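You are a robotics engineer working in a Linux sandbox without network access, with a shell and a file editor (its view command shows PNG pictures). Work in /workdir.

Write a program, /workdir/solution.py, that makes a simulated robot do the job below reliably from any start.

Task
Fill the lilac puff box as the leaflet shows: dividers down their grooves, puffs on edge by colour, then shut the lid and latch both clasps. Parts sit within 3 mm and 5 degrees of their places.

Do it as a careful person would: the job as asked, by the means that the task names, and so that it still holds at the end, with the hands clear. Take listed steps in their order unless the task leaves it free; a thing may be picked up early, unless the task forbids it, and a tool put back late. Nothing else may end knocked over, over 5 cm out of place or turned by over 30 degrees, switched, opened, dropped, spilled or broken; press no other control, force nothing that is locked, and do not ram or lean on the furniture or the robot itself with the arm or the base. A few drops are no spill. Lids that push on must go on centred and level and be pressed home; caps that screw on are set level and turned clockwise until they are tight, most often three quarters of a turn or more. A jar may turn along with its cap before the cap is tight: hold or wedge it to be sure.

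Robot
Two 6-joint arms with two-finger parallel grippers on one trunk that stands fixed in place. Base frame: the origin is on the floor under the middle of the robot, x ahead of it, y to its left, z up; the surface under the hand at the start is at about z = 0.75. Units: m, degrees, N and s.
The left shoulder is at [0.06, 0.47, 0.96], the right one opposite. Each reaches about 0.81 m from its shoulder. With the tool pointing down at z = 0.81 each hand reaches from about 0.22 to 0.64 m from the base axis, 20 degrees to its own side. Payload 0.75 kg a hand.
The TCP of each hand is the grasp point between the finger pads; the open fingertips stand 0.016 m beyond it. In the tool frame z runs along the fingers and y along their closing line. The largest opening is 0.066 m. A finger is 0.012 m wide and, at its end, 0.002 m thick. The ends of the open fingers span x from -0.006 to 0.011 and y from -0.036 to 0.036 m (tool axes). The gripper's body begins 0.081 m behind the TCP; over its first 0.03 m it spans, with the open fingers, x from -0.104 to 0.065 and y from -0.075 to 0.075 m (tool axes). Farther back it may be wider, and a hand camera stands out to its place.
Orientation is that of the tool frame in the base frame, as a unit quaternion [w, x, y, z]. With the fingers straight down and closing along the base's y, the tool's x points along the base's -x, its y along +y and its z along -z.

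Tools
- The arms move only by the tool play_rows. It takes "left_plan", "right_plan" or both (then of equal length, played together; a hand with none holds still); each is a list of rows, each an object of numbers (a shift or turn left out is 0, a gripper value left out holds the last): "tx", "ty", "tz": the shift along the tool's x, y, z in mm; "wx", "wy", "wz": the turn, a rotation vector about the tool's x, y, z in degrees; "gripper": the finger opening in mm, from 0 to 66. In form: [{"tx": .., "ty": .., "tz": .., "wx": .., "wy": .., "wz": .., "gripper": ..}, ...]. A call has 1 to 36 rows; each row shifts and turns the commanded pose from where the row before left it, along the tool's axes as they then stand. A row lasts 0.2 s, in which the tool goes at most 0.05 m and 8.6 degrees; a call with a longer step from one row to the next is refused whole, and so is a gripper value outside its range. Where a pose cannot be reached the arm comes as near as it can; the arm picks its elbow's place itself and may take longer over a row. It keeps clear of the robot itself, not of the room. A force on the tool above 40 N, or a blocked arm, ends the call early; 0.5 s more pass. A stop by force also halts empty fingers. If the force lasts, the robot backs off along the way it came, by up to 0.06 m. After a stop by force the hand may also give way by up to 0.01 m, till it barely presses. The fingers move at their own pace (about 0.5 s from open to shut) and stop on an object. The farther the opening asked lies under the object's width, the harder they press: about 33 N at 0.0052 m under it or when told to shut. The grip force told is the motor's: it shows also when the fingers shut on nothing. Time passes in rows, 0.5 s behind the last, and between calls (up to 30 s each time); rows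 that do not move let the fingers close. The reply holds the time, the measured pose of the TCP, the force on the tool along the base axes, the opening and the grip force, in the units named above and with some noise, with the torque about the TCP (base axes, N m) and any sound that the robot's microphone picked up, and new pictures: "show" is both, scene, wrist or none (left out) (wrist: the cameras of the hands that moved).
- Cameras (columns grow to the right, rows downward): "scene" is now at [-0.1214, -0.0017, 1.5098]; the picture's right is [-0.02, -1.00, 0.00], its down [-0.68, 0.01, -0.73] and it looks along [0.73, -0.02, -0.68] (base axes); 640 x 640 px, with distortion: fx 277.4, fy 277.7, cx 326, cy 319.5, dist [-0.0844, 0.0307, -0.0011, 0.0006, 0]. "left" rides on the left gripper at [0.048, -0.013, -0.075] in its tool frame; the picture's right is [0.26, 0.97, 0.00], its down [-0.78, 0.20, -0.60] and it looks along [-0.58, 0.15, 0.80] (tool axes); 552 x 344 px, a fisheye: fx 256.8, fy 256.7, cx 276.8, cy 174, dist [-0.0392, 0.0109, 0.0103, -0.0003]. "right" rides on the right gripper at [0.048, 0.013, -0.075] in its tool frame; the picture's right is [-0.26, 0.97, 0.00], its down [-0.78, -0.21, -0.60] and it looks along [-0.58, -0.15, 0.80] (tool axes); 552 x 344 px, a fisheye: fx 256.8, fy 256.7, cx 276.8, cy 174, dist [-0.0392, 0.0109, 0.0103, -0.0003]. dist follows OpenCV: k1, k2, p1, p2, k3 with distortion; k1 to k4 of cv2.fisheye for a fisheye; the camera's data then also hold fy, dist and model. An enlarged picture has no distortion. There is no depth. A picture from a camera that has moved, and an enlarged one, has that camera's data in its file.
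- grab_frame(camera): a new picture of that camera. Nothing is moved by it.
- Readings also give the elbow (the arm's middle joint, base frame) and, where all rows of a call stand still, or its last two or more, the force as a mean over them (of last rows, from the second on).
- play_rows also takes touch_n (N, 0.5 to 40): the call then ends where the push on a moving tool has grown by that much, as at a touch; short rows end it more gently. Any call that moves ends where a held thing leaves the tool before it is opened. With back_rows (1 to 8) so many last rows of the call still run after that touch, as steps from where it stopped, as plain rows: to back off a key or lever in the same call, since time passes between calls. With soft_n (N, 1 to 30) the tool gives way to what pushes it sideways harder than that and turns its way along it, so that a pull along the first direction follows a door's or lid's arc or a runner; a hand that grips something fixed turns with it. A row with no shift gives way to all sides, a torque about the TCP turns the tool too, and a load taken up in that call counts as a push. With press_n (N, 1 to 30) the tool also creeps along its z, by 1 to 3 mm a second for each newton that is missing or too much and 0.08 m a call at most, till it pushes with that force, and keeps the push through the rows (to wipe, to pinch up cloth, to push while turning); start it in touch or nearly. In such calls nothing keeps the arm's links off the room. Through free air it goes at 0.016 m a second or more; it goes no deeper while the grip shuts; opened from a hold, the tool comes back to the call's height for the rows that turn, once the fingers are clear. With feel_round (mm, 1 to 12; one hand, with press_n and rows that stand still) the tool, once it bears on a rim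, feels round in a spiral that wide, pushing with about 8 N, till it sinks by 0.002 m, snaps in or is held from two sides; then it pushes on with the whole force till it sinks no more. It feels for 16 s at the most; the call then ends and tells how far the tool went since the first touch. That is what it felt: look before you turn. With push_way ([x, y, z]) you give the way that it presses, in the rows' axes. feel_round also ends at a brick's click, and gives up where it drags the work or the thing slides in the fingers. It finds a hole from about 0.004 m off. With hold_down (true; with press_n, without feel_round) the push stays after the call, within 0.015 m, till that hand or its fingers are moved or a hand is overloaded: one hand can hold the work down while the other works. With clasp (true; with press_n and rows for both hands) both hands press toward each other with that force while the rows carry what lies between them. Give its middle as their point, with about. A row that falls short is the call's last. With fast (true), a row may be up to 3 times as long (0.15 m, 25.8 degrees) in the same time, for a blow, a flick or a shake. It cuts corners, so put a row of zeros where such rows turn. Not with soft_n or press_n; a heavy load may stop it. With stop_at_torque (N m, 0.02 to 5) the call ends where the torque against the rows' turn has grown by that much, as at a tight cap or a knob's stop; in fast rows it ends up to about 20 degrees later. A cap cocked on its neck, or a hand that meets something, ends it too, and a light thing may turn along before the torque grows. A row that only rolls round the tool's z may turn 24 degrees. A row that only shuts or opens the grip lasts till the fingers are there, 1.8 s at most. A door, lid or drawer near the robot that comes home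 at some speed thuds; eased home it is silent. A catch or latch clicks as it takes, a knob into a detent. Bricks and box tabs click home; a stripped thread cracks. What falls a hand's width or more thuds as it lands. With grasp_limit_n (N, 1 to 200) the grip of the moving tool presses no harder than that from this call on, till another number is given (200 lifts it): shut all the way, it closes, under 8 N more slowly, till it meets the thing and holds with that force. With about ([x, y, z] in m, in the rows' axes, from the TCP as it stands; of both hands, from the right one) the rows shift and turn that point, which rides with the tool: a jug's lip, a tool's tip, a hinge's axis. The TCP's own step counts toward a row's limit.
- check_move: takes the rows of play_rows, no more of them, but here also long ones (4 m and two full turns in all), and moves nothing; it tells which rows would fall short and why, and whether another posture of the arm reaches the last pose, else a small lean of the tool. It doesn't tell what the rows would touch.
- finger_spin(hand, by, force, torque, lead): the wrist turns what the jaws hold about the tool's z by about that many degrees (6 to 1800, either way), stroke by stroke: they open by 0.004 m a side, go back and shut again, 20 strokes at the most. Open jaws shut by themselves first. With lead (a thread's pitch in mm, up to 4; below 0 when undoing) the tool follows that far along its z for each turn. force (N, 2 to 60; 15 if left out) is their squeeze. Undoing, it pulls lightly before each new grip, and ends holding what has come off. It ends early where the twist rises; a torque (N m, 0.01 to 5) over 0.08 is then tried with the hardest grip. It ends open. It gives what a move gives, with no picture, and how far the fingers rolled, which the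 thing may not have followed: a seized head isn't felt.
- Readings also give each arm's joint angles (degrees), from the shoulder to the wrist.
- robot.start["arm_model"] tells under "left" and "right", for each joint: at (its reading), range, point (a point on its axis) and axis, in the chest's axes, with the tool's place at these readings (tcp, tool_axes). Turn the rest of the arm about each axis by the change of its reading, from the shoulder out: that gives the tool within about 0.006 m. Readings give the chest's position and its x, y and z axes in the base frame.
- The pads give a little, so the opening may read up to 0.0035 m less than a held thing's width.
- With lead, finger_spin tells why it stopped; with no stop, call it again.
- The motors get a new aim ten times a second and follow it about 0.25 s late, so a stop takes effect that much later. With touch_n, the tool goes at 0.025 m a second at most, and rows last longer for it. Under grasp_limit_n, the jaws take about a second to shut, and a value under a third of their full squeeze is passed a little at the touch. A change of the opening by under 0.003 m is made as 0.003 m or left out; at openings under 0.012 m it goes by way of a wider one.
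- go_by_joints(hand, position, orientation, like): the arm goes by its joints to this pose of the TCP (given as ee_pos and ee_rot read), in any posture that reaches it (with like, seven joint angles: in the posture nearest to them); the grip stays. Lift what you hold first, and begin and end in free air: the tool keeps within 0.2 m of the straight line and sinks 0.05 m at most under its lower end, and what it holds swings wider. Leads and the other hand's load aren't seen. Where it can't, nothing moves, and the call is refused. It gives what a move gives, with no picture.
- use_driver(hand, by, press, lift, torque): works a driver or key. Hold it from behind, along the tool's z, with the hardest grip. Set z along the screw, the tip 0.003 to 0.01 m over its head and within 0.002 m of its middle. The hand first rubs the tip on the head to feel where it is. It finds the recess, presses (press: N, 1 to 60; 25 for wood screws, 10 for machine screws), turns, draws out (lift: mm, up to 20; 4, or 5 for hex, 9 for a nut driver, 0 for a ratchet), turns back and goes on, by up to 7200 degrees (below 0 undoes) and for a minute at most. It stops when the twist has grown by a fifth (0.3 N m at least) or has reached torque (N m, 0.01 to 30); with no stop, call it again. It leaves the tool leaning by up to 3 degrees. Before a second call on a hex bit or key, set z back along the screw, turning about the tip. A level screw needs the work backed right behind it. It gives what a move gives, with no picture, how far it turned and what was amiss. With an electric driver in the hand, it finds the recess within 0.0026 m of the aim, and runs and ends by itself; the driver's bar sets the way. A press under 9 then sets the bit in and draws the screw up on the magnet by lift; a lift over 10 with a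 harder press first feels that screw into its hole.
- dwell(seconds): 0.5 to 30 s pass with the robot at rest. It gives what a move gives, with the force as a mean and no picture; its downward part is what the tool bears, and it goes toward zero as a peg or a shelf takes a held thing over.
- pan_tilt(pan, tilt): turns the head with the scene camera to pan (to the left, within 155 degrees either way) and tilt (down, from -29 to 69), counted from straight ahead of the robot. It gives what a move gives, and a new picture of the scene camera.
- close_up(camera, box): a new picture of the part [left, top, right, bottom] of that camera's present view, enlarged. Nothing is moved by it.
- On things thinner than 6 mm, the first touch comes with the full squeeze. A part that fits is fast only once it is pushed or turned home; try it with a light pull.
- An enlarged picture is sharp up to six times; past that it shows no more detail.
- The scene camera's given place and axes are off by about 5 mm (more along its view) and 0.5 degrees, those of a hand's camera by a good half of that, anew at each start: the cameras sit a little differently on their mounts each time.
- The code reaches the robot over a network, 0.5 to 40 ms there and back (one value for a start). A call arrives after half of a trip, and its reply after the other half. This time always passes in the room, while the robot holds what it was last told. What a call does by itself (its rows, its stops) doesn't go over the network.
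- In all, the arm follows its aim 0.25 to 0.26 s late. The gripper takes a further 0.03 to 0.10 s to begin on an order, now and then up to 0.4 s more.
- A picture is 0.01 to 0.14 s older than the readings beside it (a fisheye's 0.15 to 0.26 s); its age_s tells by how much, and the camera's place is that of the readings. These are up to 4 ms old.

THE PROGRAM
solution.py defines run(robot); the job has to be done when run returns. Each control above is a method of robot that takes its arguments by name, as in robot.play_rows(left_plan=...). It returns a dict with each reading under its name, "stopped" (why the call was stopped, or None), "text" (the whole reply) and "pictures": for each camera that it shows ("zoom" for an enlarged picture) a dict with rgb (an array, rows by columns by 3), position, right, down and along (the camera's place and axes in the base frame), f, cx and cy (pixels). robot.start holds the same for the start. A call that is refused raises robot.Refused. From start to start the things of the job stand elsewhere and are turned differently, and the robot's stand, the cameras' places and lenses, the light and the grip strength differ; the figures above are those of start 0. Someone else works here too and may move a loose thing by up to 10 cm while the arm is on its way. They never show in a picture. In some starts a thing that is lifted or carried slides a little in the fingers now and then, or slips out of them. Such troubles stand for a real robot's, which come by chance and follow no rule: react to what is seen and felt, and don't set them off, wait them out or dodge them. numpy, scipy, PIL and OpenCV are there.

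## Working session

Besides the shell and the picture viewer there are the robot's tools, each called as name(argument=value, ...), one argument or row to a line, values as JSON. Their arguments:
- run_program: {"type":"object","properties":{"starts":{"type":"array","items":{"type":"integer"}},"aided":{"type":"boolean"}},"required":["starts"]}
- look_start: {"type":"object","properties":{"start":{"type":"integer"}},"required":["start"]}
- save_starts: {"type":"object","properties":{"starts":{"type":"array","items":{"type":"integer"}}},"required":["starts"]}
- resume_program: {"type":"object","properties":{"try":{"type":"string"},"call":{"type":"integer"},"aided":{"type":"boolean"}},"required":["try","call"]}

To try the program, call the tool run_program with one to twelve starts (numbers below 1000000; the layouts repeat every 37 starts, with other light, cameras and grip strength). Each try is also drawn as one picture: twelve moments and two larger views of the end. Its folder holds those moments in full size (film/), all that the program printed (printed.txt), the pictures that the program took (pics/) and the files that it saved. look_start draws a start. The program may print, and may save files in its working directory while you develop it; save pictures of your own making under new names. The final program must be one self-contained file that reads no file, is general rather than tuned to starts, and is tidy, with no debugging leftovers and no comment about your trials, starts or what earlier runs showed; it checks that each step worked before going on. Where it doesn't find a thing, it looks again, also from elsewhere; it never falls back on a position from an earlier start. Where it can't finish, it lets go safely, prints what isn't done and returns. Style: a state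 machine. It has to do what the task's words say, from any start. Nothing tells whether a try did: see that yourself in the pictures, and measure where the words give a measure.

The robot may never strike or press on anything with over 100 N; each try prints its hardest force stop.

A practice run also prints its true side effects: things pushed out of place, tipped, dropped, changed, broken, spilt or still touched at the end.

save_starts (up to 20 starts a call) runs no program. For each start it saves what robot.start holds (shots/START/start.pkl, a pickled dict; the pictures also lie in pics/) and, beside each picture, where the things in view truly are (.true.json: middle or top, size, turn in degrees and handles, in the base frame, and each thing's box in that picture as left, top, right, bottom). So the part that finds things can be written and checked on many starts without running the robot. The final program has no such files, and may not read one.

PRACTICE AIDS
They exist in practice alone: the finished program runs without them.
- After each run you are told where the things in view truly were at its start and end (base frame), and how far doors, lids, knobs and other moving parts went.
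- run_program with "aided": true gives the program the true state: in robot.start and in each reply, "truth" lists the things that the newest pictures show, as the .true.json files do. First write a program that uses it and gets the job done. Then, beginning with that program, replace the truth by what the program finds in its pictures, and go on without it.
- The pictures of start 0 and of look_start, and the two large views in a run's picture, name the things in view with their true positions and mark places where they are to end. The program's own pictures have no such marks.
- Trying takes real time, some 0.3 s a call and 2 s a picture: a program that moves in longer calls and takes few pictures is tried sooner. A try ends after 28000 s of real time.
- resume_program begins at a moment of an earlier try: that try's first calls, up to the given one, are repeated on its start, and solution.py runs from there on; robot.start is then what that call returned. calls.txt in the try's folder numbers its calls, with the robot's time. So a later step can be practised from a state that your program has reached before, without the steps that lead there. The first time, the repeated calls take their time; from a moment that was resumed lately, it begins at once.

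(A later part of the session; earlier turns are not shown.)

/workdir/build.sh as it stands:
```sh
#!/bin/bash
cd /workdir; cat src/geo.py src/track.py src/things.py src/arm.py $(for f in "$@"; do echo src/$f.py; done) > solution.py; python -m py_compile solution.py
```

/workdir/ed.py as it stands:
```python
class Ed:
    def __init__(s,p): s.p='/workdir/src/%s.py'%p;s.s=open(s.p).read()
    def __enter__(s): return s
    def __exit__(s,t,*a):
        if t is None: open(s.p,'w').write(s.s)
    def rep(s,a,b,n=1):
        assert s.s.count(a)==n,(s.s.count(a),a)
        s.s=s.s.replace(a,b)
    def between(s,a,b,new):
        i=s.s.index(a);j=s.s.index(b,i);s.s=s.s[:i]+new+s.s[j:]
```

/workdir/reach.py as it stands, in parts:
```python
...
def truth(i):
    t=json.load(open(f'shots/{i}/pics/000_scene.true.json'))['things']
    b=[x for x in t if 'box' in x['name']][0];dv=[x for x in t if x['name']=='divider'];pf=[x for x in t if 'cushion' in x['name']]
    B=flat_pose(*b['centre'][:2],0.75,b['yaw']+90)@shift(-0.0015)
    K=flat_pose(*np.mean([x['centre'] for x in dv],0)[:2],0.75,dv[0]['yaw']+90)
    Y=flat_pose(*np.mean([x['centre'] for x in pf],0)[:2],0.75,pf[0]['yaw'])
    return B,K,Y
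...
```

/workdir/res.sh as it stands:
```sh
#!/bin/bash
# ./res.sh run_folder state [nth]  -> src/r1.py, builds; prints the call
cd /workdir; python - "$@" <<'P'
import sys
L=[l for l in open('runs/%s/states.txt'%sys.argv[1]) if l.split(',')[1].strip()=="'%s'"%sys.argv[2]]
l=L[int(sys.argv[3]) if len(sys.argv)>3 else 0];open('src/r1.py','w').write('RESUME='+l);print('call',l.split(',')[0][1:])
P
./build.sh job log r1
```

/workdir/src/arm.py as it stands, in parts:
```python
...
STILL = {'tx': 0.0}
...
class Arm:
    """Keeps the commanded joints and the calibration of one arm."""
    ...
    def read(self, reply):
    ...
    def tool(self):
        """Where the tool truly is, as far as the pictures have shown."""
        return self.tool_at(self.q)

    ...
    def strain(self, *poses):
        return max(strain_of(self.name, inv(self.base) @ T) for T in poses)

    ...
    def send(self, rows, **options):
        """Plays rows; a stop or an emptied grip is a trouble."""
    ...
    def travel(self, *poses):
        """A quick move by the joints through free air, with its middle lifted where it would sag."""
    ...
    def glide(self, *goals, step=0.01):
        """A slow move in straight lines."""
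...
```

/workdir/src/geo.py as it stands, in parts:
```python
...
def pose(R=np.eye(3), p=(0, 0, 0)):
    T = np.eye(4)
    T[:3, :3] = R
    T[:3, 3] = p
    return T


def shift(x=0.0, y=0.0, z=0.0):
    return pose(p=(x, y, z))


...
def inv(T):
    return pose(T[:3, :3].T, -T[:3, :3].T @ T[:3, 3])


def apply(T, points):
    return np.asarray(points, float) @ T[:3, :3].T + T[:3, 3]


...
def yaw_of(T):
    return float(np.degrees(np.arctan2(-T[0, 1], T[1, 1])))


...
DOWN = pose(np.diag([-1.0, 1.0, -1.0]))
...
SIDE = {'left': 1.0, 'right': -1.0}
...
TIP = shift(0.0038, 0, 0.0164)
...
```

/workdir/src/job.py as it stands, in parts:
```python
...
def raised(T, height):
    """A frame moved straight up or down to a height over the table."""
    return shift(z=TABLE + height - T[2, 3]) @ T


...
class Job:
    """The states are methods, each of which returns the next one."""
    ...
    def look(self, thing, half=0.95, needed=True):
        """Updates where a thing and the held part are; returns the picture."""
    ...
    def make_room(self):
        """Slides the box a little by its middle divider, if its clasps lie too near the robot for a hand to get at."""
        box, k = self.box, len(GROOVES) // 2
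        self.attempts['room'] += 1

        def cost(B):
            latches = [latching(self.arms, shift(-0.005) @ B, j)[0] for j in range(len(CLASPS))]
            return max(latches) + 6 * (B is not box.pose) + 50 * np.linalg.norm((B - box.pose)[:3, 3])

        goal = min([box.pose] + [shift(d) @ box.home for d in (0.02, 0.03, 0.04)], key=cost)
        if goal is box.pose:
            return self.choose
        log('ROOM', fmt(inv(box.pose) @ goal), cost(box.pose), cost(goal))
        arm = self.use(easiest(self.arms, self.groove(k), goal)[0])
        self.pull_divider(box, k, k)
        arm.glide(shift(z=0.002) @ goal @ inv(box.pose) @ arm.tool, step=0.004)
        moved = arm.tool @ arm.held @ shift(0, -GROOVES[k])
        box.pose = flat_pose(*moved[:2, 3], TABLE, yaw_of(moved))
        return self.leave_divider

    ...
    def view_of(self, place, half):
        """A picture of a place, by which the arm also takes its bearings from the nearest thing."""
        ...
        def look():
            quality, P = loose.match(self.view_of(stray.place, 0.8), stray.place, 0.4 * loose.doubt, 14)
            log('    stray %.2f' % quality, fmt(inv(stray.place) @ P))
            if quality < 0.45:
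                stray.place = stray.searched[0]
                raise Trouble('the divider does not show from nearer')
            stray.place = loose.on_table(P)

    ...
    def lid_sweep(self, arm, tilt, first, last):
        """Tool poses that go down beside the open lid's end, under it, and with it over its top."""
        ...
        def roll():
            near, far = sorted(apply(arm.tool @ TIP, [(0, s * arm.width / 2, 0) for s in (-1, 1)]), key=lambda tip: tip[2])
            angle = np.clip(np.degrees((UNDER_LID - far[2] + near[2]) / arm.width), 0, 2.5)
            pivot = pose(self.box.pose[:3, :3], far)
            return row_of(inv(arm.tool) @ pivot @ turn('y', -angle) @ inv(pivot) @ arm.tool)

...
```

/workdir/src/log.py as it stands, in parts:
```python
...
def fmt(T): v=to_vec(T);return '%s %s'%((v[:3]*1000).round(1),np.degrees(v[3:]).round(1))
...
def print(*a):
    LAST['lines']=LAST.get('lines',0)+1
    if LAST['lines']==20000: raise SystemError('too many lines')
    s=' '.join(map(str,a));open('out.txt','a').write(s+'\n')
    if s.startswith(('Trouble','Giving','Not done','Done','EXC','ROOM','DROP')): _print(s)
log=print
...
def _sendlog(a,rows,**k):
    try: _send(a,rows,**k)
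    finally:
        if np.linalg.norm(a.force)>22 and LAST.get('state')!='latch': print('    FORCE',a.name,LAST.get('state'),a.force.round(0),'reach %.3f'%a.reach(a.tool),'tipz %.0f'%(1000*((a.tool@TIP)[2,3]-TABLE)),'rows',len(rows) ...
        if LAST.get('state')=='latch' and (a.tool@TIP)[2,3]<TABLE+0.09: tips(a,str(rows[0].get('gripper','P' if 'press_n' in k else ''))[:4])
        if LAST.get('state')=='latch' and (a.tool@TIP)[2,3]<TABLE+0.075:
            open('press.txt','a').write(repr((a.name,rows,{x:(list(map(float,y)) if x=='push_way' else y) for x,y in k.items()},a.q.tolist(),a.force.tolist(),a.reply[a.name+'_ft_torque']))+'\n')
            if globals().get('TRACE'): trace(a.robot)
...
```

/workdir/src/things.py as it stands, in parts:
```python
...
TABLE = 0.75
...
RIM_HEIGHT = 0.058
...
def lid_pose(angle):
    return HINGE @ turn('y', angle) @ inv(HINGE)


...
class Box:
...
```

View /workdir/v/m.jpg

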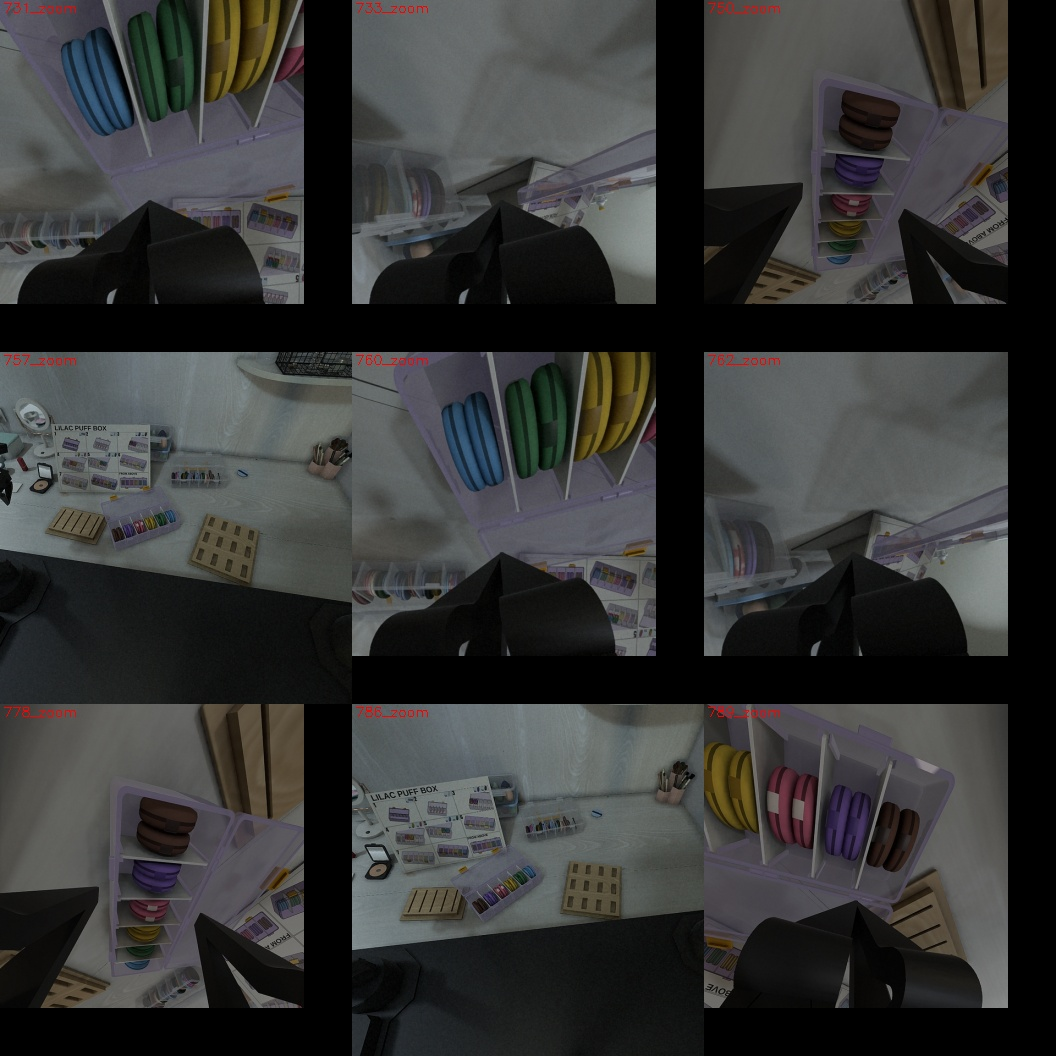

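```bash
cd /workdir && python - <<'E'
from ed import Ed
with Ed('job') as e:
    e.rep("for d in (0.02, 0.03, 0.04)], key=cost)","for d in (0.016, 0.025, 0.034)], key=cost)")
s=open('src/log.py').read()
old="    finally:\n        if np.linalg.norm(a.force)>22"
new="""    finally:
        if LAST.get('state')=='shut_lid' and (a.tool@TIP)[2,3]<TABLE+0.2 and 'truth' in a.robot.start:
            t=a.robot.grab_frame(camera='scene')['truth'];b=[x for x in (t['things'] if isinstance(t,dict) else t) if 'box' in x['name']]
            print('    sweep',fmt(inv(LAST['things'][0].pose)@a.tool@TIP@DOWN),'F',(LAST['things'][0].pose[:3,:3].T@a.force).round(0),b and (b[0]['centre'],b[0]['yaw'],b[0]['tilt'],b[0]['size']))
        if np.linalg.norm(a.force)>22"""
assert old in s
open('src/log.py','w').write(s.replace(old,new))
E
./build.sh job log; grep -h "^LID" runs/04[29]*/out.txt runs/05*/out.txt | cut -c1-40 | sort | uniq -c
```

```text
     20 LID left (58, -62, -80) 0.0
      5 LID left (58, -70, -80) 0.44444444444444
      1 LID left (58, -78, -80) 1.77777777777777
      1 LID left (58, -78, -80) 1.79371385559824
      2 LID left (58, -78, -92) 2.41777777777777
      1 LID right (58, -46, -80) 5.8188202291536
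      3 LID right (58, -62, -80) 3.0
```

run_program(
  starts=[362,309,215,298,36],
  aided=true,
)

```text
start 362: the program ran to its end; ended at 1170 s after 812 calls; force stops 0; side effects: none; picture: runs/058_start362/film.png
truly, at the start (base frame, m): lilac puff box middle [0.394, 0.126, 0.779], turned -63.0 degrees; divider middle [0.374, 0.487, 0.785], turned -96.0 degrees; divider middle [0.37, 0.449, 0.785], turned -96.0 degrees; divider middle [0.366, 0.411, 0.785], turned -96.0 degrees; divider middle [0.362, 0.373, 0.785], turned -96.0 degrees; divider middle [0.359, 0.336, 0.785], turned -96.0 degrees; brown cushion puff middle [0.375, -0.105, 0.785], turned -15.0 degrees; brown cushion puff middle [0.412, -0.277, 0.785], turned -15.0 degrees; purple cushion puff middle [0.271, -0.185, 0.785], turned -15.0 degrees; purple cushion puff middle [0.439, -0.176, 0.785], turned -15.0 degrees; pink cushion puff middle [0.334, -0.256, 0.785], turned -15.0 degrees; pink cushion puff middle [0.298, -0.084, 0.785], turned -15.0 degrees; yellow cushion puff middle [0.362, -0.155, 0.785], turned -15.0 degrees; yellow cushion puff middle [0.425, -0.227, 0.785], turned -15.0 degrees; green cushion puff middle [0.285, -0.134, 0.785], turned -15.0 degrees; green cushion puff middle [0.348, -0.206, 0.785], turned -15.0 degrees
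truly, at the end (base frame, m): lilac puff box middle [0.401, 0.153, 0.779], turned -60.0 degrees; divider middle [0.359, 0.23, 0.781], turned -60.0 degrees; divider middle [0.381, 0.192, 0.781], turned -60.0 degrees; divider middle [0.403, 0.153, 0.781], turned -60.0 degrees; divider middle [0.425, 0.116, 0.781], turned -60.0 degrees; divider middle [0.447, 0.078, 0.781], turned -60.0 degrees; brown cushion puff middle [0.351, 0.24, 0.781], turned 30.0 degrees; brown cushion puff middle [0.343, 0.255, 0.781], turned 30.0 degrees; purple cushion puff middle [0.374, 0.203, 0.781], turned 30.0 degrees; purple cushion puff middle [0.365, 0.218, 0.781], turned 30.0 degrees; pink cushion puff middle [0.387, 0.181, 0.781], turned 30.0 degrees; pink cushion puff middle [0.396, 0.166, 0.781], turned 30.0 degrees; yellow cushion puff middle [0.42, 0.127, 0.781], turned 29.0 degrees; yellow cushion puff middle [0.409, 0.142, 0.781], turned 30.0 degrees; green cushion puff middle [0.432, 0.103, 0.781], turned 29.0 degrees; green cushion puff middle [0.441, 0.088, 0.781], turned 30.0 degrees
Done: the box is filled, shut and latched.
Done score: n 15 worst P1 1.9 P0 1.8 P7 1.7 yaw 1

start 309: the program ran to its end; ended at 1150 s after 815 calls; force stops 0; side effects: none; picture: runs/058_start309/film.png
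truly, at the start (base frame, m): lilac puff box middle [0.269, 0.054, 0.779], turned -80.0 degrees; divider middle [0.378, 0.47, 0.785], turned -91.0 degrees; divider middle [0.377, 0.432, 0.785], turned -91.0 degrees; divider middle [0.376, 0.394, 0.785], turned -91.0 degrees; divider middle [0.376, 0.356, 0.785], turned -91.0 degrees; divider middle [0.375, 0.318, 0.785], turned -91.0 degrees; brown cushion puff middle [0.368, -0.144, 0.785], turned -4.0 degrees; brown cushion puff middle [0.437, -0.306, 0.785], turned -4.0 degrees; purple cushion puff middle [0.281, -0.243, 0.785], turned -4.0 degrees; purple cushion puff middle [0.444, -0.202, 0.785], turned -4.0 degrees; pink cushion puff middle [0.357, -0.3, 0.785], turned -4.0 degrees; pink cushion puff middle [0.288, -0.139, 0.785], turned -4.0 degrees; yellow cushion puff middle [0.364, -0.196, 0.785], turned -4.0 degrees; yellow cushion puff middle [0.44, -0.254, 0.785], turned -4.0 degrees; green cushion puff middle [0.284, -0.191, 0.785], turned -4.0 degrees; green cushion puff middle [0.36, -0.248, 0.785], turned -4.0 degrees
truly, at the end (base frame, m): lilac puff box middle [0.322, 0.103, 0.779], turned -77.0 degrees; divider middle [0.304, 0.189, 0.781], turned -77.0 degrees; divider middle [0.314, 0.146, 0.781], turned -77.0 degrees; divider middle [0.324, 0.104, 0.781], turned -77.0 degrees; divider middle [0.334, 0.061, 0.781], turned -77.0 degrees; divider middle [0.344, 0.018, 0.781], turned -77.0 degrees; brown cushion puff middle [0.3, 0.203, 0.781], turned 13.0 degrees; brown cushion puff middle [0.296, 0.219, 0.781], turned 13.0 degrees; purple cushion puff middle [0.311, 0.159, 0.781], turned 13.0 degrees; purple cushion puff middle [0.307, 0.176, 0.781], turned 13.0 degrees; pink cushion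 puff middle [0.321, 0.117, 0.781], turned 13.0 degrees; pink cushion puff middle [0.317, 0.134, 0.781], turned 13.0 degrees; yellow cushion puff middle [0.328, 0.091, 0.781], turned 14.0 degrees; yellow cushion puff middle [0.332, 0.074, 0.781], turned 14.0 degrees; green cushion puff middle [0.336, 0.048, 0.781], turned 13.0 degrees; green cushion puff middle [0.34, 0.031, 0.781], turned 13.0 degrees
ROOM [ 31.2 -14.2   0. ] [ 0.   0.  -0.9] 27.76685831789585 10.715135750980965
Done: the box is filled, shut and latched.
Done score: n 15 worst P1 1.3 P9 1.1 P8 1.1 yaw 1

start 215: the program ran to its end; ended at 1447 s after 983 calls; force stops 0; side effects: none; picture: runs/058_start215/film.png
truly, at the start (base frame, m): lilac puff box middle [0.416, 0.003, 0.779], turned -80.0 degrees; divider middle [0.455, 0.363, 0.785], turned -96.0 degrees; divider middle [0.451, 0.325, 0.785], turned -96.0 degrees; divider middle [0.447, 0.287, 0.785], turned -96.0 degrees; divider middle [0.443, 0.25, 0.785], turned -96.0 degrees; divider middle [0.439, 0.212, 0.785], turned -96.0 degrees; brown cushion puff middle [0.362, -0.225, 0.785], turned -11.0 degrees; brown cushion puff middle [0.41, -0.394, 0.785], turned -11.0 degrees; purple cushion puff middle [0.263, -0.312, 0.785], turned -11.0 degrees; purple cushion puff middle [0.43, -0.292, 0.785], turned -11.0 degrees; pink cushion puff middle [0.331, -0.378, 0.785], turned -11.0 degrees; pink cushion puff middle [0.283, -0.21, 0.785], turned -11.0 degrees; yellow cushion puff middle [0.352, -0.276, 0.785], turned -11.0 degrees; yellow cushion puff middle [0.42, -0.343, 0.785], turned -11.0 degrees; green cushion puff middle [0.273, -0.261, 0.785], turned -11.0 degrees; green cushion puff middle [0.341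, -0.327, 0.785], turned -11.0 degrees
truly, at the end (base frame, m): lilac puff box middle [0.437, -0.012, 0.779], turned -83.0 degrees; divider middle [0.429, 0.076, 0.781], turned -83.0 degrees; divider middle [0.434, 0.032, 0.781], turned -83.0 degrees; divider middle [0.44, -0.012, 0.781], turned -83.0 degrees; divider middle [0.446, -0.055, 0.781], turned -83.0 degrees; divider middle [0.45, -0.099, 0.781], turned -83.0 degrees; brown cushion puff middle [0.426, 0.089, 0.781], turned 7.0 degrees; brown cushion puff middle [0.424, 0.107, 0.781], turned 6.0 degrees; purple cushion puff middle [0.433, 0.046, 0.781], turned 7.0 degrees; purple cushion puff middle [0.43, 0.063, 0.781], turned 7.0 degrees; pink cushion puff middle [0.439, 0.001, 0.781], turned 8.0 degrees; pink cushion puff middle [0.437, 0.019, 0.781], turned 7.0 degrees; yellow cushion puff middle [0.442, -0.025, 0.781], turned 7.0 degrees; yellow cushion puff middle [0.444, -0.041, 0.781], turned 7.0 degrees; green cushion puff middle [0.446, -0.069, 0.781], turned 7.0 degrees; green cushion puff middle [0.448, -0.086, 0.781], turned 8.0 degrees
Done: the box is filled, shut and latched.
Done score: n 15 worst P7 1.5 P4 1.5 P5 1.4 yaw 1

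start 298: the program ran to its end; ended at 1035 s after 740 calls; force stops 0; side effects: none; picture: runs/058_start298/film.png
truly, at the start (base frame, m): lilac puff box middle [0.406, 0.065, 0.779], turned -95.0 degrees; divider middle [0.465, 0.418, 0.785], turned -80.0 degrees; divider middle [0.471, 0.381, 0.785], turned -80.0 degrees; divider middle [0.478, 0.343, 0.785], turned -80.0 degrees; divider middle [0.484, 0.306, 0.785], turned -80.0 degrees; divider middle [0.491, 0.268, 0.785], turned -80.0 degrees; brown cushion puff middle [0.353, -0.143, 0.785], turned -8.0 degrees; brown cushion puff middle [0.411, -0.309, 0.785], turned -8.0 degrees; purple cushion puff middle [0.259, -0.235, 0.785], turned -8.0 degrees; purple cushion puff middle [0.425, -0.206, 0.785], turned -8.0 degrees; pink cushion puff middle [0.331, -0.298, 0.785], turned -8.0 degrees; pink cushion puff middle [0.274, -0.132, 0.785], turned -8.0 degrees; yellow cushion puff middle [0.346, -0.195, 0.785], turned -8.0 degrees; yellow cushion puff middle [0.418, -0.257, 0.785], turned -8.0 degrees; green cushion puff middle [0.267, -0.183, 0.785], turned -8.0 degrees; green cushion puff middle [0.339, -0.246, 0.785], turned -8.0 degrees
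truly, at the end (base frame, m): lilac puff box middle [0.422, 0.061, 0.779], turned -98.0 degrees; divider middle [0.437, 0.147, 0.781], turned -98.0 degrees; divider middle [0.431, 0.104, 0.781], turned -98.0 degrees; divider middle [0.425, 0.06, 0.781], turned -98.0 degrees; divider middle [0.418, 0.017, 0.781], turned -98.0 degrees; divider middle [0.411, -0.026, 0.781], turned -99.0 degrees; brown cushion puff middle [0.438, 0.161, 0.781], turned -9.0 degrees; brown cushion puff middle [0.442, 0.178, 0.781], turned -9.0 degrees; purple cushion puff middle [0.433, 0.118, 0.781], turned -9.0 degrees; purple cushion puff middle [0.435, 0.136, 0.781], turned -8.0 degrees; pink cushion puff middle [0.428, 0.092, 0.781], turned -8.0 degrees; pink cushion puff middle [0.426, 0.073, 0.781], turned -8.0 degrees; yellow cushion puff middle [0.422, 0.047, 0.781], turned -9.0 degrees; yellow cushion puff middle [0.42, 0.03, 0.781], turned -9.0 degrees; green cushion puff middle [0.416, 0.004, 0.781], turned -8.0 degrees; green cushion puff middle [0.412, -0.013, 0.781], turned -8.0 degrees
Done: the box is filled, shut and latched.
Done score: n 15 worst P2 1.5 P1 1.3 P4 1.2 yaw 1

start 36: the program ran to its end; ended at 1094 s after 762 calls; force stops 0; side effects: none; picture: runs/058_start36/film.png
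truly, at the start (base frame, m): lilac puff box middle [0.394, 0.107, 0.779], turned -87.0 degrees; divider middle [0.296, 0.532, 0.785], turned -57.0 degrees; divider middle [0.317, 0.5, 0.785], turned -57.0 degrees; divider middle [0.337, 0.468, 0.785], turned -57.0 degrees; divider middle [0.358, 0.436, 0.785], turned -57.0 degrees; divider middle [0.379, 0.404, 0.785], turned -57.0 degrees; brown cushion puff middle [0.349, -0.083, 0.785], turned -1.0 degrees; brown cushion puff middle [0.428, -0.239, 0.785], turned -1.0 degrees; purple cushion puff middle [0.268, -0.186, 0.785], turned -1.0 degrees; purple cushion puff middle [0.429, -0.135, 0.785], turned -1.0 degrees; pink cushion puff middle [0.348, -0.239, 0.785], turned -1.0 degrees; pink cushion puff middle [0.269, -0.082, 0.785], turned -1.0 degrees; yellow cushion puff middle [0.349, -0.135, 0.785], turned -1.0 degrees; yellow cushion puff middle [0.428, -0.187, 0.785], turned -1.0 degrees; green cushion puff middle [0.269, -0.134, 0.785], turned -1.0 degrees; green cushion puff middle [0.348, -0.187, 0.785], turned -1.0 degrees
truly, at the end (base frame, m): lilac puff box middle [0.414, 0.096, 0.779], turned -90.0 degrees; divider middle [0.417, 0.183, 0.781], turned -90.0 degrees; divider middle [0.417, 0.14, 0.781], turned -90.0 degrees; divider middle [0.417, 0.096, 0.781], turned -90.0 degrees; divider middle [0.417, 0.053, 0.781], turned -90.0 degrees; divider middle [0.417, 0.008, 0.781], turned -90.0 degrees; brown cushion puff middle [0.416, 0.197, 0.781], turned -1.0 degrees; brown cushion puff middle [0.417, 0.213, 0.781], turned -1.0 degrees; purple cushion puff middle [0.416, 0.155, 0.781], turned 0.0 degrees; purple cushion puff middle [0.417, 0.171, 0.781], turned 0.0 degrees; pink cushion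 puff middle [0.418, 0.128, 0.781], turned 0.0 degrees; pink cushion puff middle [0.418, 0.11, 0.781], turned 0.0 degrees; yellow cushion puff middle [0.418, 0.064, 0.781], turned 0.0 degrees; yellow cushion puff middle [0.419, 0.083, 0.781], turned 0.0 degrees; green cushion puff middle [0.418, 0.039, 0.781], turned 0.0 degrees; green cushion puff middle [0.418, 0.021, 0.781], turned 0.0 degrees
Done: the box is filled, shut and latched.
Done score: n 15 worst P6 2.6 P4 2.0 P7 2.0 yaw 1
```

```bash
cd /workdir && python t73.py 058 | cut -c1-150; for s in 362 309; do echo == $s; grep -E "^LID|sweep|TRACE (shut|latch)|^LATCH|thud" runs/058_start$s/out.txt | uniq | cut -c1-170; done; grep -h "TRACE finish" runs/058*/out.txt | sed 's/.*div/div/'
```

```text
058/215 0 l 10 box  11 -11 dP   0.2 drift    9 -10 click 63/3 63/3 62/6 62/6 62/6 62/9 61/10 61/12 61/12 61/15 61/15 60/19 60/19 60/17 60/18 z 50.5
058/215 1 r 10 box  13   9 dP   0.0 drift   13   7 click 63/3 62/4 62/4 62/7 62/7 62/9 62/10 62/13 62/12 61/16 61/15 61/19 61/19 z 50.1
058/298 0 l 10 box  10  -9 dP   0.2 drift   13  -6 click 63/3 63/3 61/10 61/7 z 49.4
058/298 1 r 10 box  10  10 dP  -0.5 drift    7  10 click 63/3 63/3 63/3 62/6 62/6 62/9 61/10 61/13 61/13 61/15 z 49.7
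058/309 0 r 20 box   5  10 dP  -0.6 drift    6  10 NO    63/4 63/3 63/3 63/8 63/9 63/9 63/10 63/13 63/13 62/16 62/16 62/18 62/18 62/18 62/18 z 52.5
058/309 0 r 20 box   6  12 dP   0.4 drift    7  10 NO    63/4 63/4 63/4 63/5 63/9 63/10 63/10 63/12 63/13 63/15 63/16 62/17 61/19 61/18 61/18 z 52.6
058/309 0 r 10 box   6   9 dP  -0.6 drift    5   6 click 63/4 63/4 63/4 63/7 63/7 62/8 62/9 62/12 62/12 62/16 62/16 61/19 61/18 61/19 61/19 z 50.3
058/309 1 r 10 box   9  12 dP  -0.0 drift    9   9 click 63/3 62/3 62/3 62/7 62/6 62/8 61/10 61/13 61/12 61/16 61/16 61/19 60/19 60/18 60/18 z 50.2
058/36 0 l 10 box  11 -11 dP  -0.3 drift   11  -9 click 63/4 63/3 62/9 62/9 62/10 61/9 61/10 61/12 61/12 z 49.6
058/36 1 r 10 box   9  10 dP  -0.1 drift   10   9 click 63/3 63/2 61/7 61/7 61/7 61/9 61/9 61/12 61/13 61/16 61/15 60/18 z 50.1
058/362 0 l 10 box   5   3 dP  -0.3 drift    3  -3 NO    63/3 64/4 63/4 63/8 63/7 62/9 62/11 62/11 61/14 60/13 60/17 60/17 60/17 57/18 57/23 z 50.7
058/362 0 l 10 box   6  -2 dP  -0.1 drift    4  -4 click 63/3 64/5 63/3 63/8 62/8 62/9 62/12 62/11 62/14 62/14 61/17 61/18 61/17 61/17 61/23 z 50.3
058/362 1 r 10 box   9  10 dP   0.1 drift   14   6 click 62/2 61/9 61/6 61/6 61/6 61/9 z 49.8
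== 362
TRACE shut_lid box [386. 131. 779.] 26.7 tilt 0 div 0.4 puffs -0 -1 -1 -0 1 2 0 2 0 0 mean 0.4
LID right (58, -46, -80) 5.290065786803896
    sweep [  -1.1 -116.5   94.3] [  0.6 -16.1   0.3] F [-12.  -6.  -1.] ([0.386, 0.131, 0.779], -63.0, 0, [0.268, 0.105, 0.059])
    sweep [  -1.  -116.7  125.5] [  0.4 -15.9   0.3] F [-0. -0. -5.] ([0.386, 0.131, 0.779], -63.0, 0, [0.268, 0.105, 0.059])
    sweep [ 29.4 -88.8 126.6] [  0.3 -28.1  -0. ] F [-11.  -8.   0.] ([0.386, 0.131, 0.779], -63.0, 0, [0.268, 0.105, 0.059])
    sweep [ 120.3 -160.5   58.7] [ 22.7 -54.4  42.2] F [-13.  -2.   5.] ([0.386, 0.131, 0.779], -63.0, 0, [0.268, 0.105, 0.059])
    sweep [ 120.6 -156.7   29.6] [ 23.3 -55.   42. ] F [-13.  -3.   6.] ([0.386, 0.131, 0.779], -63.0, 0, [0.268, 0.105, 0.059])
    sweep [ 122.  -122.4   28.8] [ 23.4 -54.6  41.5] F [-15.  -5.   6.] ([0.38, 0.137, 0.779], -62.0, 0, [0.268, 0.105, 0.059])
    sweep [ 128.5 -119.7   46.3] [ 23.1 -54.4  41.8] F [-1. -2. -5.] ([0.381, 0.139, 0.779], -61.0, 0, [0.268, 0.105, 0.059])
    sweep [ 129.5 -118.7   66.6] [ 23.1 -54.9  41.9] F [17.  3. -9.] ([0.381, 0.14, 0.779], -60.0, 0, [0.268, 0.105, 0.059])
    sweep [ 121.3 -120.    90.5] [ 26.9 -53.7  48.4] F [ 1. -0. -6.] ([0.381, 0.14, 0.779], -60.0, 0, [0.268, 0.105, 0.059])
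    sweep [ 103.3 -118.2  115.1] [ 30.6 -52.3  56. ] F [-2. -0. -5.] ([0.381, 0.141, 0.779], -60.0, 0, [0.268, 0.105, 0.059])
    sweep [  79.2 -119.2  127.6] [ 34.7 -50.7  62.4] F [12.  2. -5.] ([0.381, 0.142, 0.779], -60.0, 0, [0.268, 0.105, 0.059])
    sweep [  59.8 -116.4  134.2] [ 37.4 -49.9  67.6] F [21.  4. -4.] ([0.381, 0.142, 0.779], -60.0, 0, [0.268, 0.105, 0.059])
  heard thud
    sweep [  38.3 -113.   132.3] [ 40.3 -47.9  73. ] F [15.  4. -3.] ([0.381, 0.142, 0.779], -60.0, 0, [0.268, 0.105, 0.059])
    sweep [  19.9 -116.1  125.2] [ 40.  -48.3  72.4] F [17.  3. -4.] ([0.381, 0.142, 0.779], -60.0, 0, [0.268, 0.105, 0.059])
    sweep [   2.7 -113.4  112.8] [ 40.3 -48.3  72.8] F [15.  3. -4.] ([0.381, 0.142, 0.779], -60.0, 0, [0.268, 0.105, 0.059])
    sweep [   2.1 -113.6  160.3] [ 40.4 -48.   72.9] F [-1. -1. -5.] ([0.381, 0.142, 0.779], -60.0, 0, [0.268, 0.105, 0.059])
TRACE latch box [381. 142. 779.] 30.1 tilt 0 div 0.2 puffs -1 -1 -0 0 0 1 -0 2 -0 0 mean 0.1
LATCH 0 left 10 1.0
TRACE latch box [386. 145. 779.] 28.6 tilt 0 div 0.2 puffs -1 -2 -1 -0 0 0 0 1 -0 0 mean -0.2
LATCH 0 left 10 1.0
TRACE latch box [392. 143. 779.] 28.2 tilt 0 div 0.2 puffs -1 -1 -1 -0 -0 1 -0 1 -0 0 mean -0.3
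LATCH 0 left 10 1.0
TRACE latch box [392. 143. 779.] 28.2 tilt 0 div 0.2 puffs -1 -1 -1 -0 -0 1 -0 1 -0 0 mean -0.3
LATCH 1 right 10 1.0
TRACE latch box [401. 153. 779.] 30.1 tilt 0 div 0.0 puffs -1 -2 -1 -0 -0 0 -1 1 -0 -0 mean -0.4
LATCH 1 right 10 1.0
== 309
TRACE shut_lid box [296.  48. 779.] 9.9 tilt 0 div 0.4 puffs 0 -1 1 1 1 1 2 2 0 -0 mean 0.7
LID right (58, -70, -80) 3.4444444444444446
    sweep [  -0.1 -117.7   90.9] [ 0.4 -8.8  0.2] F [-0.  1. -2.] ([0.296, 0.048, 0.779], -80.0, 0, [0.268, 0.105, 0.059])
    sweep [   0.1 -118.6  125.4] [ 0.3 -8.9  0. ] F [ 1.  0. -5.] ([0.296, 0.048, 0.779], -80.0, 0, [0.268, 0.105, 0.059])
    sweep [ 28.9 -91.6 125.2] [-0.  -4.1  0. ] F [-7. -7. -0.] ([0.296, 0.048, 0.779], -80.0, 0, [0.268, 0.105, 0.059])
    sweep [ 121.5 -160.5   59.3] [ 34.8 -50.5  63.6] F [-4. -3.  3.] ([0.296, 0.048, 0.779], -80.0, 0, [0.268, 0.105, 0.059])
    sweep [ 117.7 -154.6   31. ] [ 35.7 -50.1  63.9] F [ 1. -1.  3.] ([0.296, 0.048, 0.779], -80.0, 0, [0.268, 0.105, 0.059])
    sweep [ 122.3 -117.7   30.3] [ 35.4 -50.3  63.3] F [-5. -5.  4.] ([0.293, 0.056, 0.779], -78.0, 0, [0.268, 0.105, 0.059])
    sweep [ 126.5 -116.8   46.5] [ 35.5 -49.9  63.7] F [-1. -0. -6.] ([0.294, 0.057, 0.779], -78.0, 0, [0.268, 0.105, 0.059])
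    sweep [ 127.7 -117.4   66.8] [ 35.2 -50.3  63.5] F [ 8.  3. -6.] ([0.295, 0.058, 0.779], -77.0, 0, [0.268, 0.105, 0.059])
    sweep [ 119.9 -117.3   93. ] [ 36.3 -49.8  65.6] F [ 7.  4. -6.] ([0.295, 0.059, 0.779], -77.0, 0, [0.268, 0.105, 0.059])
    sweep [ 104.1 -118.6  114.8] [ 37.1 -49.3  67.4] F [ 8.  3. -5.] ([0.296, 0.059, 0.779], -77.0, 0, [0.268, 0.105, 0.059])
    sweep [  81.4 -119.   127.7] [ 38.4 -48.9  69.2] F [ 8.  3. -5.] ([0.296, 0.059, 0.779], -77.0, 0, [0.268, 0.105, 0.059])
  heard thud
    sweep [  58.8 -116.2  133.7] [ 39.4 -48.8  71.1] F [ 8.  3. -3.] ([0.296, 0.06, 0.779], -77.0, 0, [0.268, 0.105, 0.059])
    sweep [  38.8 -116.4  132.2] [ 40.2 -47.9  72.8] F [ 7.  3. -4.] ([0.296, 0.06, 0.779], -77.0, 0, [0.268, 0.105, 0.059])
    sweep [  18.9 -116.2  124.2] [ 40.4 -48.   72.9] F [ 7.  3. -4.] ([0.296, 0.06, 0.779], -77.0, 0, [0.268, 0.105, 0.059])
    sweep [   3.1 -117.4  112.2] [ 40.4 -48.1  73.1] F [ 2. -0.  3.] ([0.296, 0.06, 0.779], -77.0, 0, [0.268, 0.105, 0.059])
    sweep [   2.9 -117.2  161.4] [ 40.2 -48.2  73.2] F [-1.  0. -5.] ([0.296, 0.06, 0.779], -77.0, 0, [0.268, 0.105, 0.059])
TRACE latch box [296.  60. 779.] 13.5 tilt 0 div -0.3 puffs -1 -0 0 0 1 -0 1 2 -0 -0 mean 0.3
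LATCH 0 right 20 2.0
TRACE latch box [301.  70. 779.] 12.6 tilt 0 div 0.4 puffs -0 -1 0 0 1 1 1 2 1 -0 mean 0.4
LATCH 0 right 20 2.0
TRACE latch box [307.  82. 779.] 12.2 tilt 0 div -0.2 puffs -0 -0 -0 -0 1 -0 1 2 0 -1 mean 0.2
LATCH 0 right 10 1.0
TRACE latch box [313.  91. 779.] 11.8 tilt 0 div -0.1 puffs -1 -0 0 -1 0 -0 1 1 -1 -1 mean -0.3
LATCH 0 left 10 1.0
TRACE latch box [313.  91. 779.] 11.8 tilt 0 div -0.1 puffs -1 -0 0 -1 0 -0 1 1 -1 -1 mean -0.3
LATCH 1 right 10 1.0
TRACE latch box [322. 103. 779.] 13.2 tilt 0 div -0.0 puffs -1 -1 -0 -0 0 0 1 1 -1 -1 mean -0.2
LATCH 1 right 10 1.0
div 0.7 puffs -0 -1 0 1 2 1 1 1 -0 -0 mean 0.5
div 0.4 puffs 0 -1 -0 0 -1 0 -0 1 0 -1 mean -0.2
div -0.0 puffs -1 -1 -0 -0 0 0 1 1 -1 -1 mean -0.2
div 0.9 puffs 1 -0 1 -0 2 2 3 2 2 2 mean 1.4
div 0.0 puffs -1 -2 -1 -0 -0 0 -1 1 -0 -0 mean -0.4
```

```bash
cd /workdir && python - <<'E'
from ed import Ed
with Ed('job') as e:
    e.rep('''            for limit in np.arange(4, 25, 1.5):
                arm.send([dict(roll(), gripper=1000 * arm.width - limit / 3 - 1), STILL], grasp_limit_n=float(limit))
                if arm.clicks or arm.width < 0.048:
''','''            for limit in range(4, 32, 2):
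                arm.send([dict(roll(), gripper=42.0), STILL], grasp_limit_n=limit)
                if arm.clicks or arm.width < 0.048:
''')
E
for f in runs/04[29]*/out.txt runs/05*/out.txt; do grep -A9 "^LID" $f | grep -E " box (ok|NO)" | head -2 | tail -1 | sed -E "s/tip.*//; s/^/$(dirname $f | cut -d/ -f2 | sed s/_start/-/) /"; done | awk '{$2="";print}'
```

```text
042-11  r box ok s 0.65 n 57 moved [-1.7 -2.2 0.2]
042-15  l box ok s 0.58 n 63 moved [-2.8 1. 0.5]
042-16  l box ok s 0.69 n 77 moved [ 0.5 0.2 -0. ]
042-19  l box ok s 0.44 n 52 moved [-0.2 -9.8 -0.8]
042-21  l box ok s 0.45 n 50 moved [-2.8 -2.4 0.2]
042-22  r box ok s 0.58 n 68 moved [ 0.9 -1.8 0.3]
042-24  r box ok s 0.50 n 56 moved [ 1.3 -1.9 -0.4]
042-29  r box ok s 0.89 n 31 moved [-0.5 1.6 -0. ]
042-31  l box ok s 0.56 n 66 moved [0.3 0.3 0. ]
042-32  l box ok s 0.45 n 58 moved [-2.1 4.4 0.9]
042-4  l box ok s 0.52 n 57 moved [-1.1 5.2 0.5]
049-202  l box ok s 0.48 n 56 moved [ -1.6 -11.5 -0.8]
049-215  l box ok s 0.57 n 81 moved [-2.6 -2.4 -0.8]
049-227  l box ok s 0.51 n 70 moved [ 1.9 -0.4 -0.4]
049-23  l box ok s 0.44 n 47 moved [ 0.1 -1.4 0.7]
049-242  l box ok s 0.56 n 70 moved [-1.3 -1. 0.3]
049-25  l box ok s 0.49 n 55 moved [ 3. 2.5 -0.8]
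049-282  l box ok s 0.43 n 48 moved [-1.2 1.1 0.8]
049-295  l box ok s 0.55 n 72 moved [-2.3 -1.6 0.3]
049-298  l box ok s 0.65 n 66 moved [-4.5 4.3 0.3]
049-33  l box ok s 0.62 n 68 moved [-0.5 3.3 0.2]
049-34  l box ok s 0.69 n 78 moved [-3.3 0. 0.6]
049-36  l box ok s 0.46 n 59 moved [-2.4 1. -0.4]
052-19  l box ok {'wide': True} s 0.91 n 169 moved [-33.2 -27.1 -3.4]
052-21  l box ok {'wide': True} s 0.92 n 188 moved [ 23.1 -58.5 -9.2]
052-24  l box ok {'wide': True} s 0.48 n 64 moved [ 57.6 -4.2 -11.2]
052-7  l box ok {'wide': True} s 0.91 n 151 moved [ 12.1 -40.7 5.3]
053-0  l box ok s 0.64 n 70 b 0.55 moved [-1. 3.1 -0.1]
053-19  l box NO s 0.35 n 40 b 0.18 moved [2.3 0.2 0.3]
053-7  l box NO s 0.09 n 10 b 0.11 moved [-3.9 -0.7 0.7]
055-306  l box ok s 0.64 n 72 b 0.55 moved [-2.8 1.7 0.8]
058-215  l box ok s 0.50 n 71 b 0.35 moved [-6.6 -1.3 0.6]
058-298  l box ok s 0.45 n 49 b 0.29 moved [2.9 6.5 0.1]
058-309  r box ok s 0.58 n 64 b 0.48 moved [-4.1 0.3 -0.4]
058-36  l box ok s 0.43 n 55 b 0.39 moved [ 2.1 3.5 -0.2]
058-362  r box ok s 0.88 n 37 b 0.78 moved [-0.8 2.5 -0.2]
```

```bash
cd /workdir && N=$(grep -A9 "^LID" runs/058_start362/out.txt | grep -E " box (ok|NO)" | head -2 | awk '{printf "runs/058_start362/d%03d.jpg ",$1}'); grep -A9 "^LID" runs/058_start362/out.txt | grep -E " box (ok|NO)" | cut -c1-150; P=runs/054_start362/pics; python - <<E
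import cv2,numpy as np
ims=[cv2.imread(f) for f in "$N $P/731_zoom.png $P/733_zoom.png".split()]
ims=[cv2.resize(np.clip(i*(190/np.percentile(i,90)),0,255).astype(np.uint8),(520,520)) for i in ims]
cv2.imwrite('v/m.jpg',np.vstack([np.hstack(ims[:2]),np.hstack(ims[2:])]))
E
```

```text
  170 r box ok  s 0.84 n 105 b 0.72 moved [ 0.4  1.2 -0. ] tip [ 30.2 -90.3 125. ] [  0.2 -28.3   0.1]
  171 r box ok  s 0.88 n 37 b 0.78 moved [-0.8  2.5 -0.2] tip [ 124.5 -163.    63.7] [ 22.9 -55.1  41.7]
```

View /workdir/v/m.jpg

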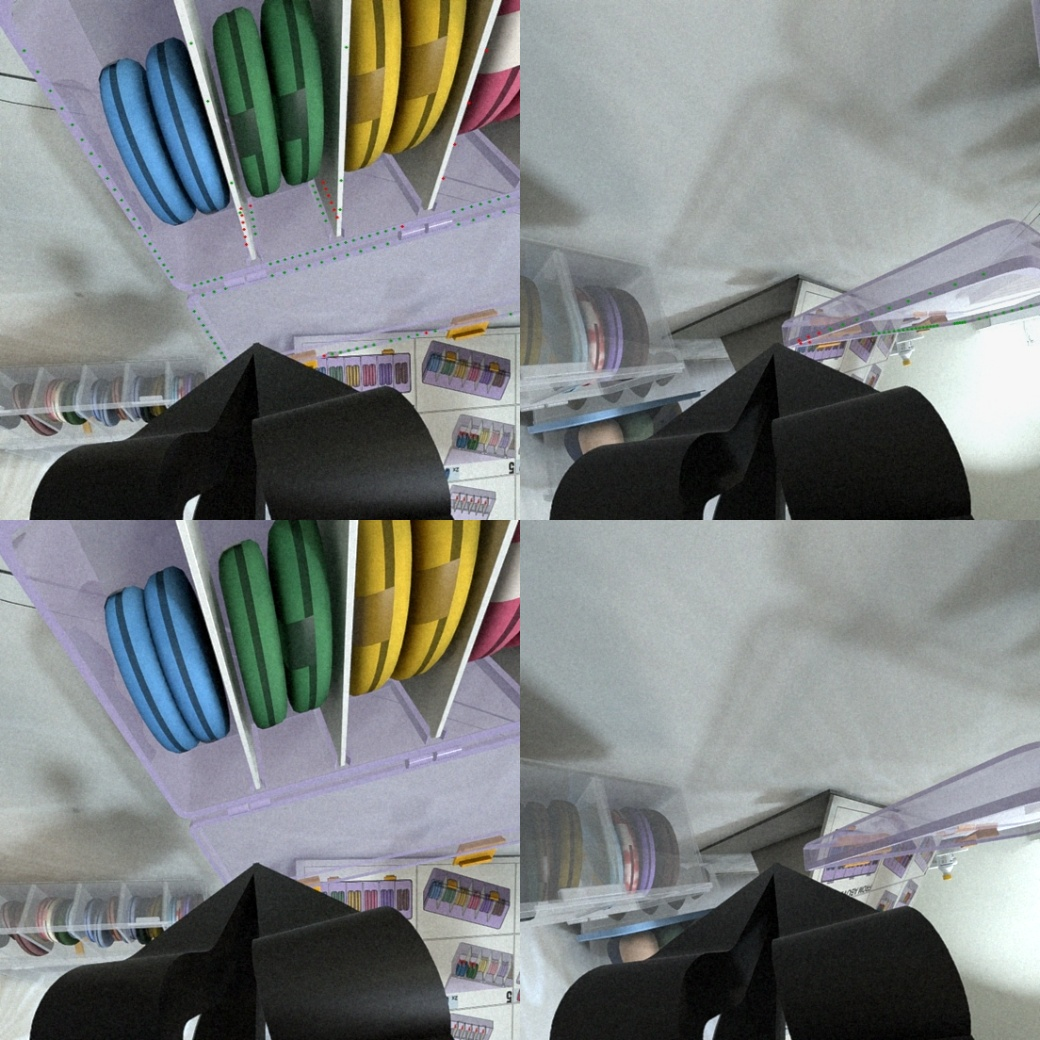

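```bash
cd /workdir && python - <<'E'
from ed import Ed
with Ed('job') as e:
    e.rep('''        """Tool poses that go down beside the open lid's end, under it, and with it over its top."""
        side = SIDE[arm.name]
''','''        """Tool poses that go down beside the open lid's end, under it, and with it over its top; deeper after a miss."""
        side, under = SIDE[arm.name], max(0.116 - 0.004 * self.attempts[arm.name + ' sweeps'], 0.108)
''')
    e.rep("(0.12, 0.155, 0.03), (0.12, 0.117, 0.03)]","(0.12, 0.155, 0.03), (0.12, under, 0.03)]")
    e.rep("apply(lid_pose(a), (-0.017, 0.117, 0.0692 + c))","apply(lid_pose(a), (-0.017, under - 0.002, 0.0692 + c))")
    e.rep('''            return unusual + 1000 * arm.strain(*self.lid_sweep(*way))
''','''            return unusual + 4 * self.attempts[arm.name + ' sweeps'] + 1000 * arm.strain(*self.lid_sweep(*way))
''')
    e.rep('''        arm.travel(*self.lid_sweep(*way)[:2])
        self.look(box, needed=False)
        for T in self.lid_sweep(*way)[2:]:
            arm.glide(T)
''','''        arm.travel(self.lid_sweep(*way)[0])
        self.view_of(raised(box.pose @ end, RIM_HEIGHT), 0.9)
        sweep = self.lid_sweep(*way)[1:]
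        self.attempts[arm.name + ' sweeps'] += 1
        for T in sweep:
            arm.glide(T)
''')
E
cat > t75.py <<'E'
from lib import *
t=open('reach.py').read().split('def need')[0].split('\n',2)[2];exec(t)
def mk(n):
    a=Arm.__new__(Arm);a.name=n;a.base=np.eye(4);return a
j=Job.__new__(Job);j.arms=j.left,j.right=(mk('left'),mk('right'));j.box=Box();j.attempts=Counter()
for i in range(37):
    B=truth(i)[0];j.box.pose=shift(-0.01)@B
    def cost(way):
        arm,tilt,first,last=way
        return (58 - tilt) / 2 + ((first + 62) / 12) ** 2 + ((last + 80) / 15) ** 2 + 3 * (arm is j.right)+1000*arm.strain(*j.lid_sweep(*way))
    o=[]
    for a in j.arms:
        w=min(product([a],(58,52),range(-94,-37,8),(-70,-80,-92,-102)),key=cost);o.append((round(cost(w),1),w[1:]))
    if o[0][0]>2: print(i,(B[:2,3]*1000).round(),round(yaw_of(B)),o)
E
python t75.py | sed 's/np.float64//g'; ./res.sh 058_start362 shut_lid
```

```text
8 [376.  58.] 12 [(4.6, (58, -86, -92)), (3.0, (58, -62, -80))]
9 [449.  -9.] 19 [((4.9), (58, -86, -92)), (3.0, (58, -62, -80))]
11 [358.  68.] 19 [(9.3, (58, -94, -102)), (3.0, (58, -62, -80))]
13 [268.  54.] 10 [(9.3, (58, -94, -102)), (4.8, (58, -78, -80))]
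18 [317.  44.] 26 [((39.9), (52, -94, -102)), (3.0, (58, -62, -80))]
22 [353. 113.] 10 [(2.4, (58, -78, -92)), (3.0, (58, -62, -80))]
24 [372.  90.] 11 [((3.2), (58, -78, -92)), (3.0, (58, -62, -80))]
26 [351. -30.] 14 [(9.3, (58, -94, -102)), (3.0, (58, -62, -80))]
27 [478.  47.] 23 [(4.6, (58, -86, -92)), (7.0, (58, -38, -80))]
28 [459.  21.] 22 [((7.5), (58, -86, -102)), (3.4, (58, -54, -80))]
29 [393. 125.] 27 [(9.3, (58, -94, -102)), ((4.9), (58, -46, -80))]
30 [415.   3.] 10 [(2.4, (58, -78, -92)), (3.0, (58, -62, -80))]
call 676
```

resume_program(
  try="058_start362",
  call=676,
  aided=true,
)

```text
start 362: the program ran to its end; ended at 1083 s after 111 calls; force stops 0; side effects: none; picture: runs/059_start362/film.png
truly, at the start (base frame, m): lilac puff box middle [0.394, 0.126, 0.779], turned -63.0 degrees; divider middle [0.374, 0.487, 0.785], turned -96.0 degrees; divider middle [0.37, 0.449, 0.785], turned -96.0 degrees; divider middle [0.366, 0.411, 0.785], turned -96.0 degrees; divider middle [0.362, 0.373, 0.785], turned -96.0 degrees; divider middle [0.359, 0.336, 0.785], turned -96.0 degrees; brown cushion puff middle [0.375, -0.105, 0.785], turned -15.0 degrees; brown cushion puff middle [0.412, -0.277, 0.785], turned -15.0 degrees; purple cushion puff middle [0.271, -0.185, 0.785], turned -15.0 degrees; purple cushion puff middle [0.439, -0.176, 0.785], turned -15.0 degrees; pink cushion puff middle [0.334, -0.256, 0.785], turned -15.0 degrees; pink cushion puff middle [0.298, -0.084, 0.785], turned -15.0 degrees; yellow cushion puff middle [0.362, -0.155, 0.785], turned -15.0 degrees; yellow cushion puff middle [0.425, -0.227, 0.785], turned -15.0 degrees; green cushion puff middle [0.285, -0.134, 0.785], turned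 -15.0 degrees; green cushion puff middle [0.348, -0.206, 0.785], turned -15.0 degrees
truly, at the end (base frame, m): lilac puff box middle [0.395, 0.154, 0.779], turned -59.0 degrees; divider middle [0.352, 0.23, 0.781], turned -59.0 degrees; divider middle [0.374, 0.193, 0.781], turned -59.0 degrees; divider middle [0.397, 0.155, 0.781], turned -59.0 degrees; divider middle [0.42, 0.118, 0.781], turned -59.0 degrees; divider middle [0.443, 0.08, 0.781], turned -59.0 degrees; brown cushion puff middle [0.342, 0.24, 0.781], turned 31.0 degrees; brown cushion puff middle [0.333, 0.255, 0.781], turned 31.0 degrees; purple cushion puff middle [0.366, 0.204, 0.781], turned 31.0 degrees; purple cushion puff middle [0.357, 0.218, 0.781], turned 31.0 degrees; pink cushion puff middle [0.38, 0.182, 0.781], turned 31.0 degrees; pink cushion puff middle [0.389, 0.167, 0.781], turned 31.0 degrees; yellow cushion puff middle [0.414, 0.129, 0.781], turned 31.0 degrees; yellow cushion puff middle [0.403, 0.144, 0.781], turned 31.0 degrees; green cushion puff middle [0.426, 0.106, 0.781], turned 31.0 degrees; green cushion puff middle [0.435, 0.091, 0.781], turned 31.0 degrees
Done: the box is filled, shut and latched.
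Done score: n 15 worst P1 2.8 P0 2.7 P2 1.5 yaw 0
```

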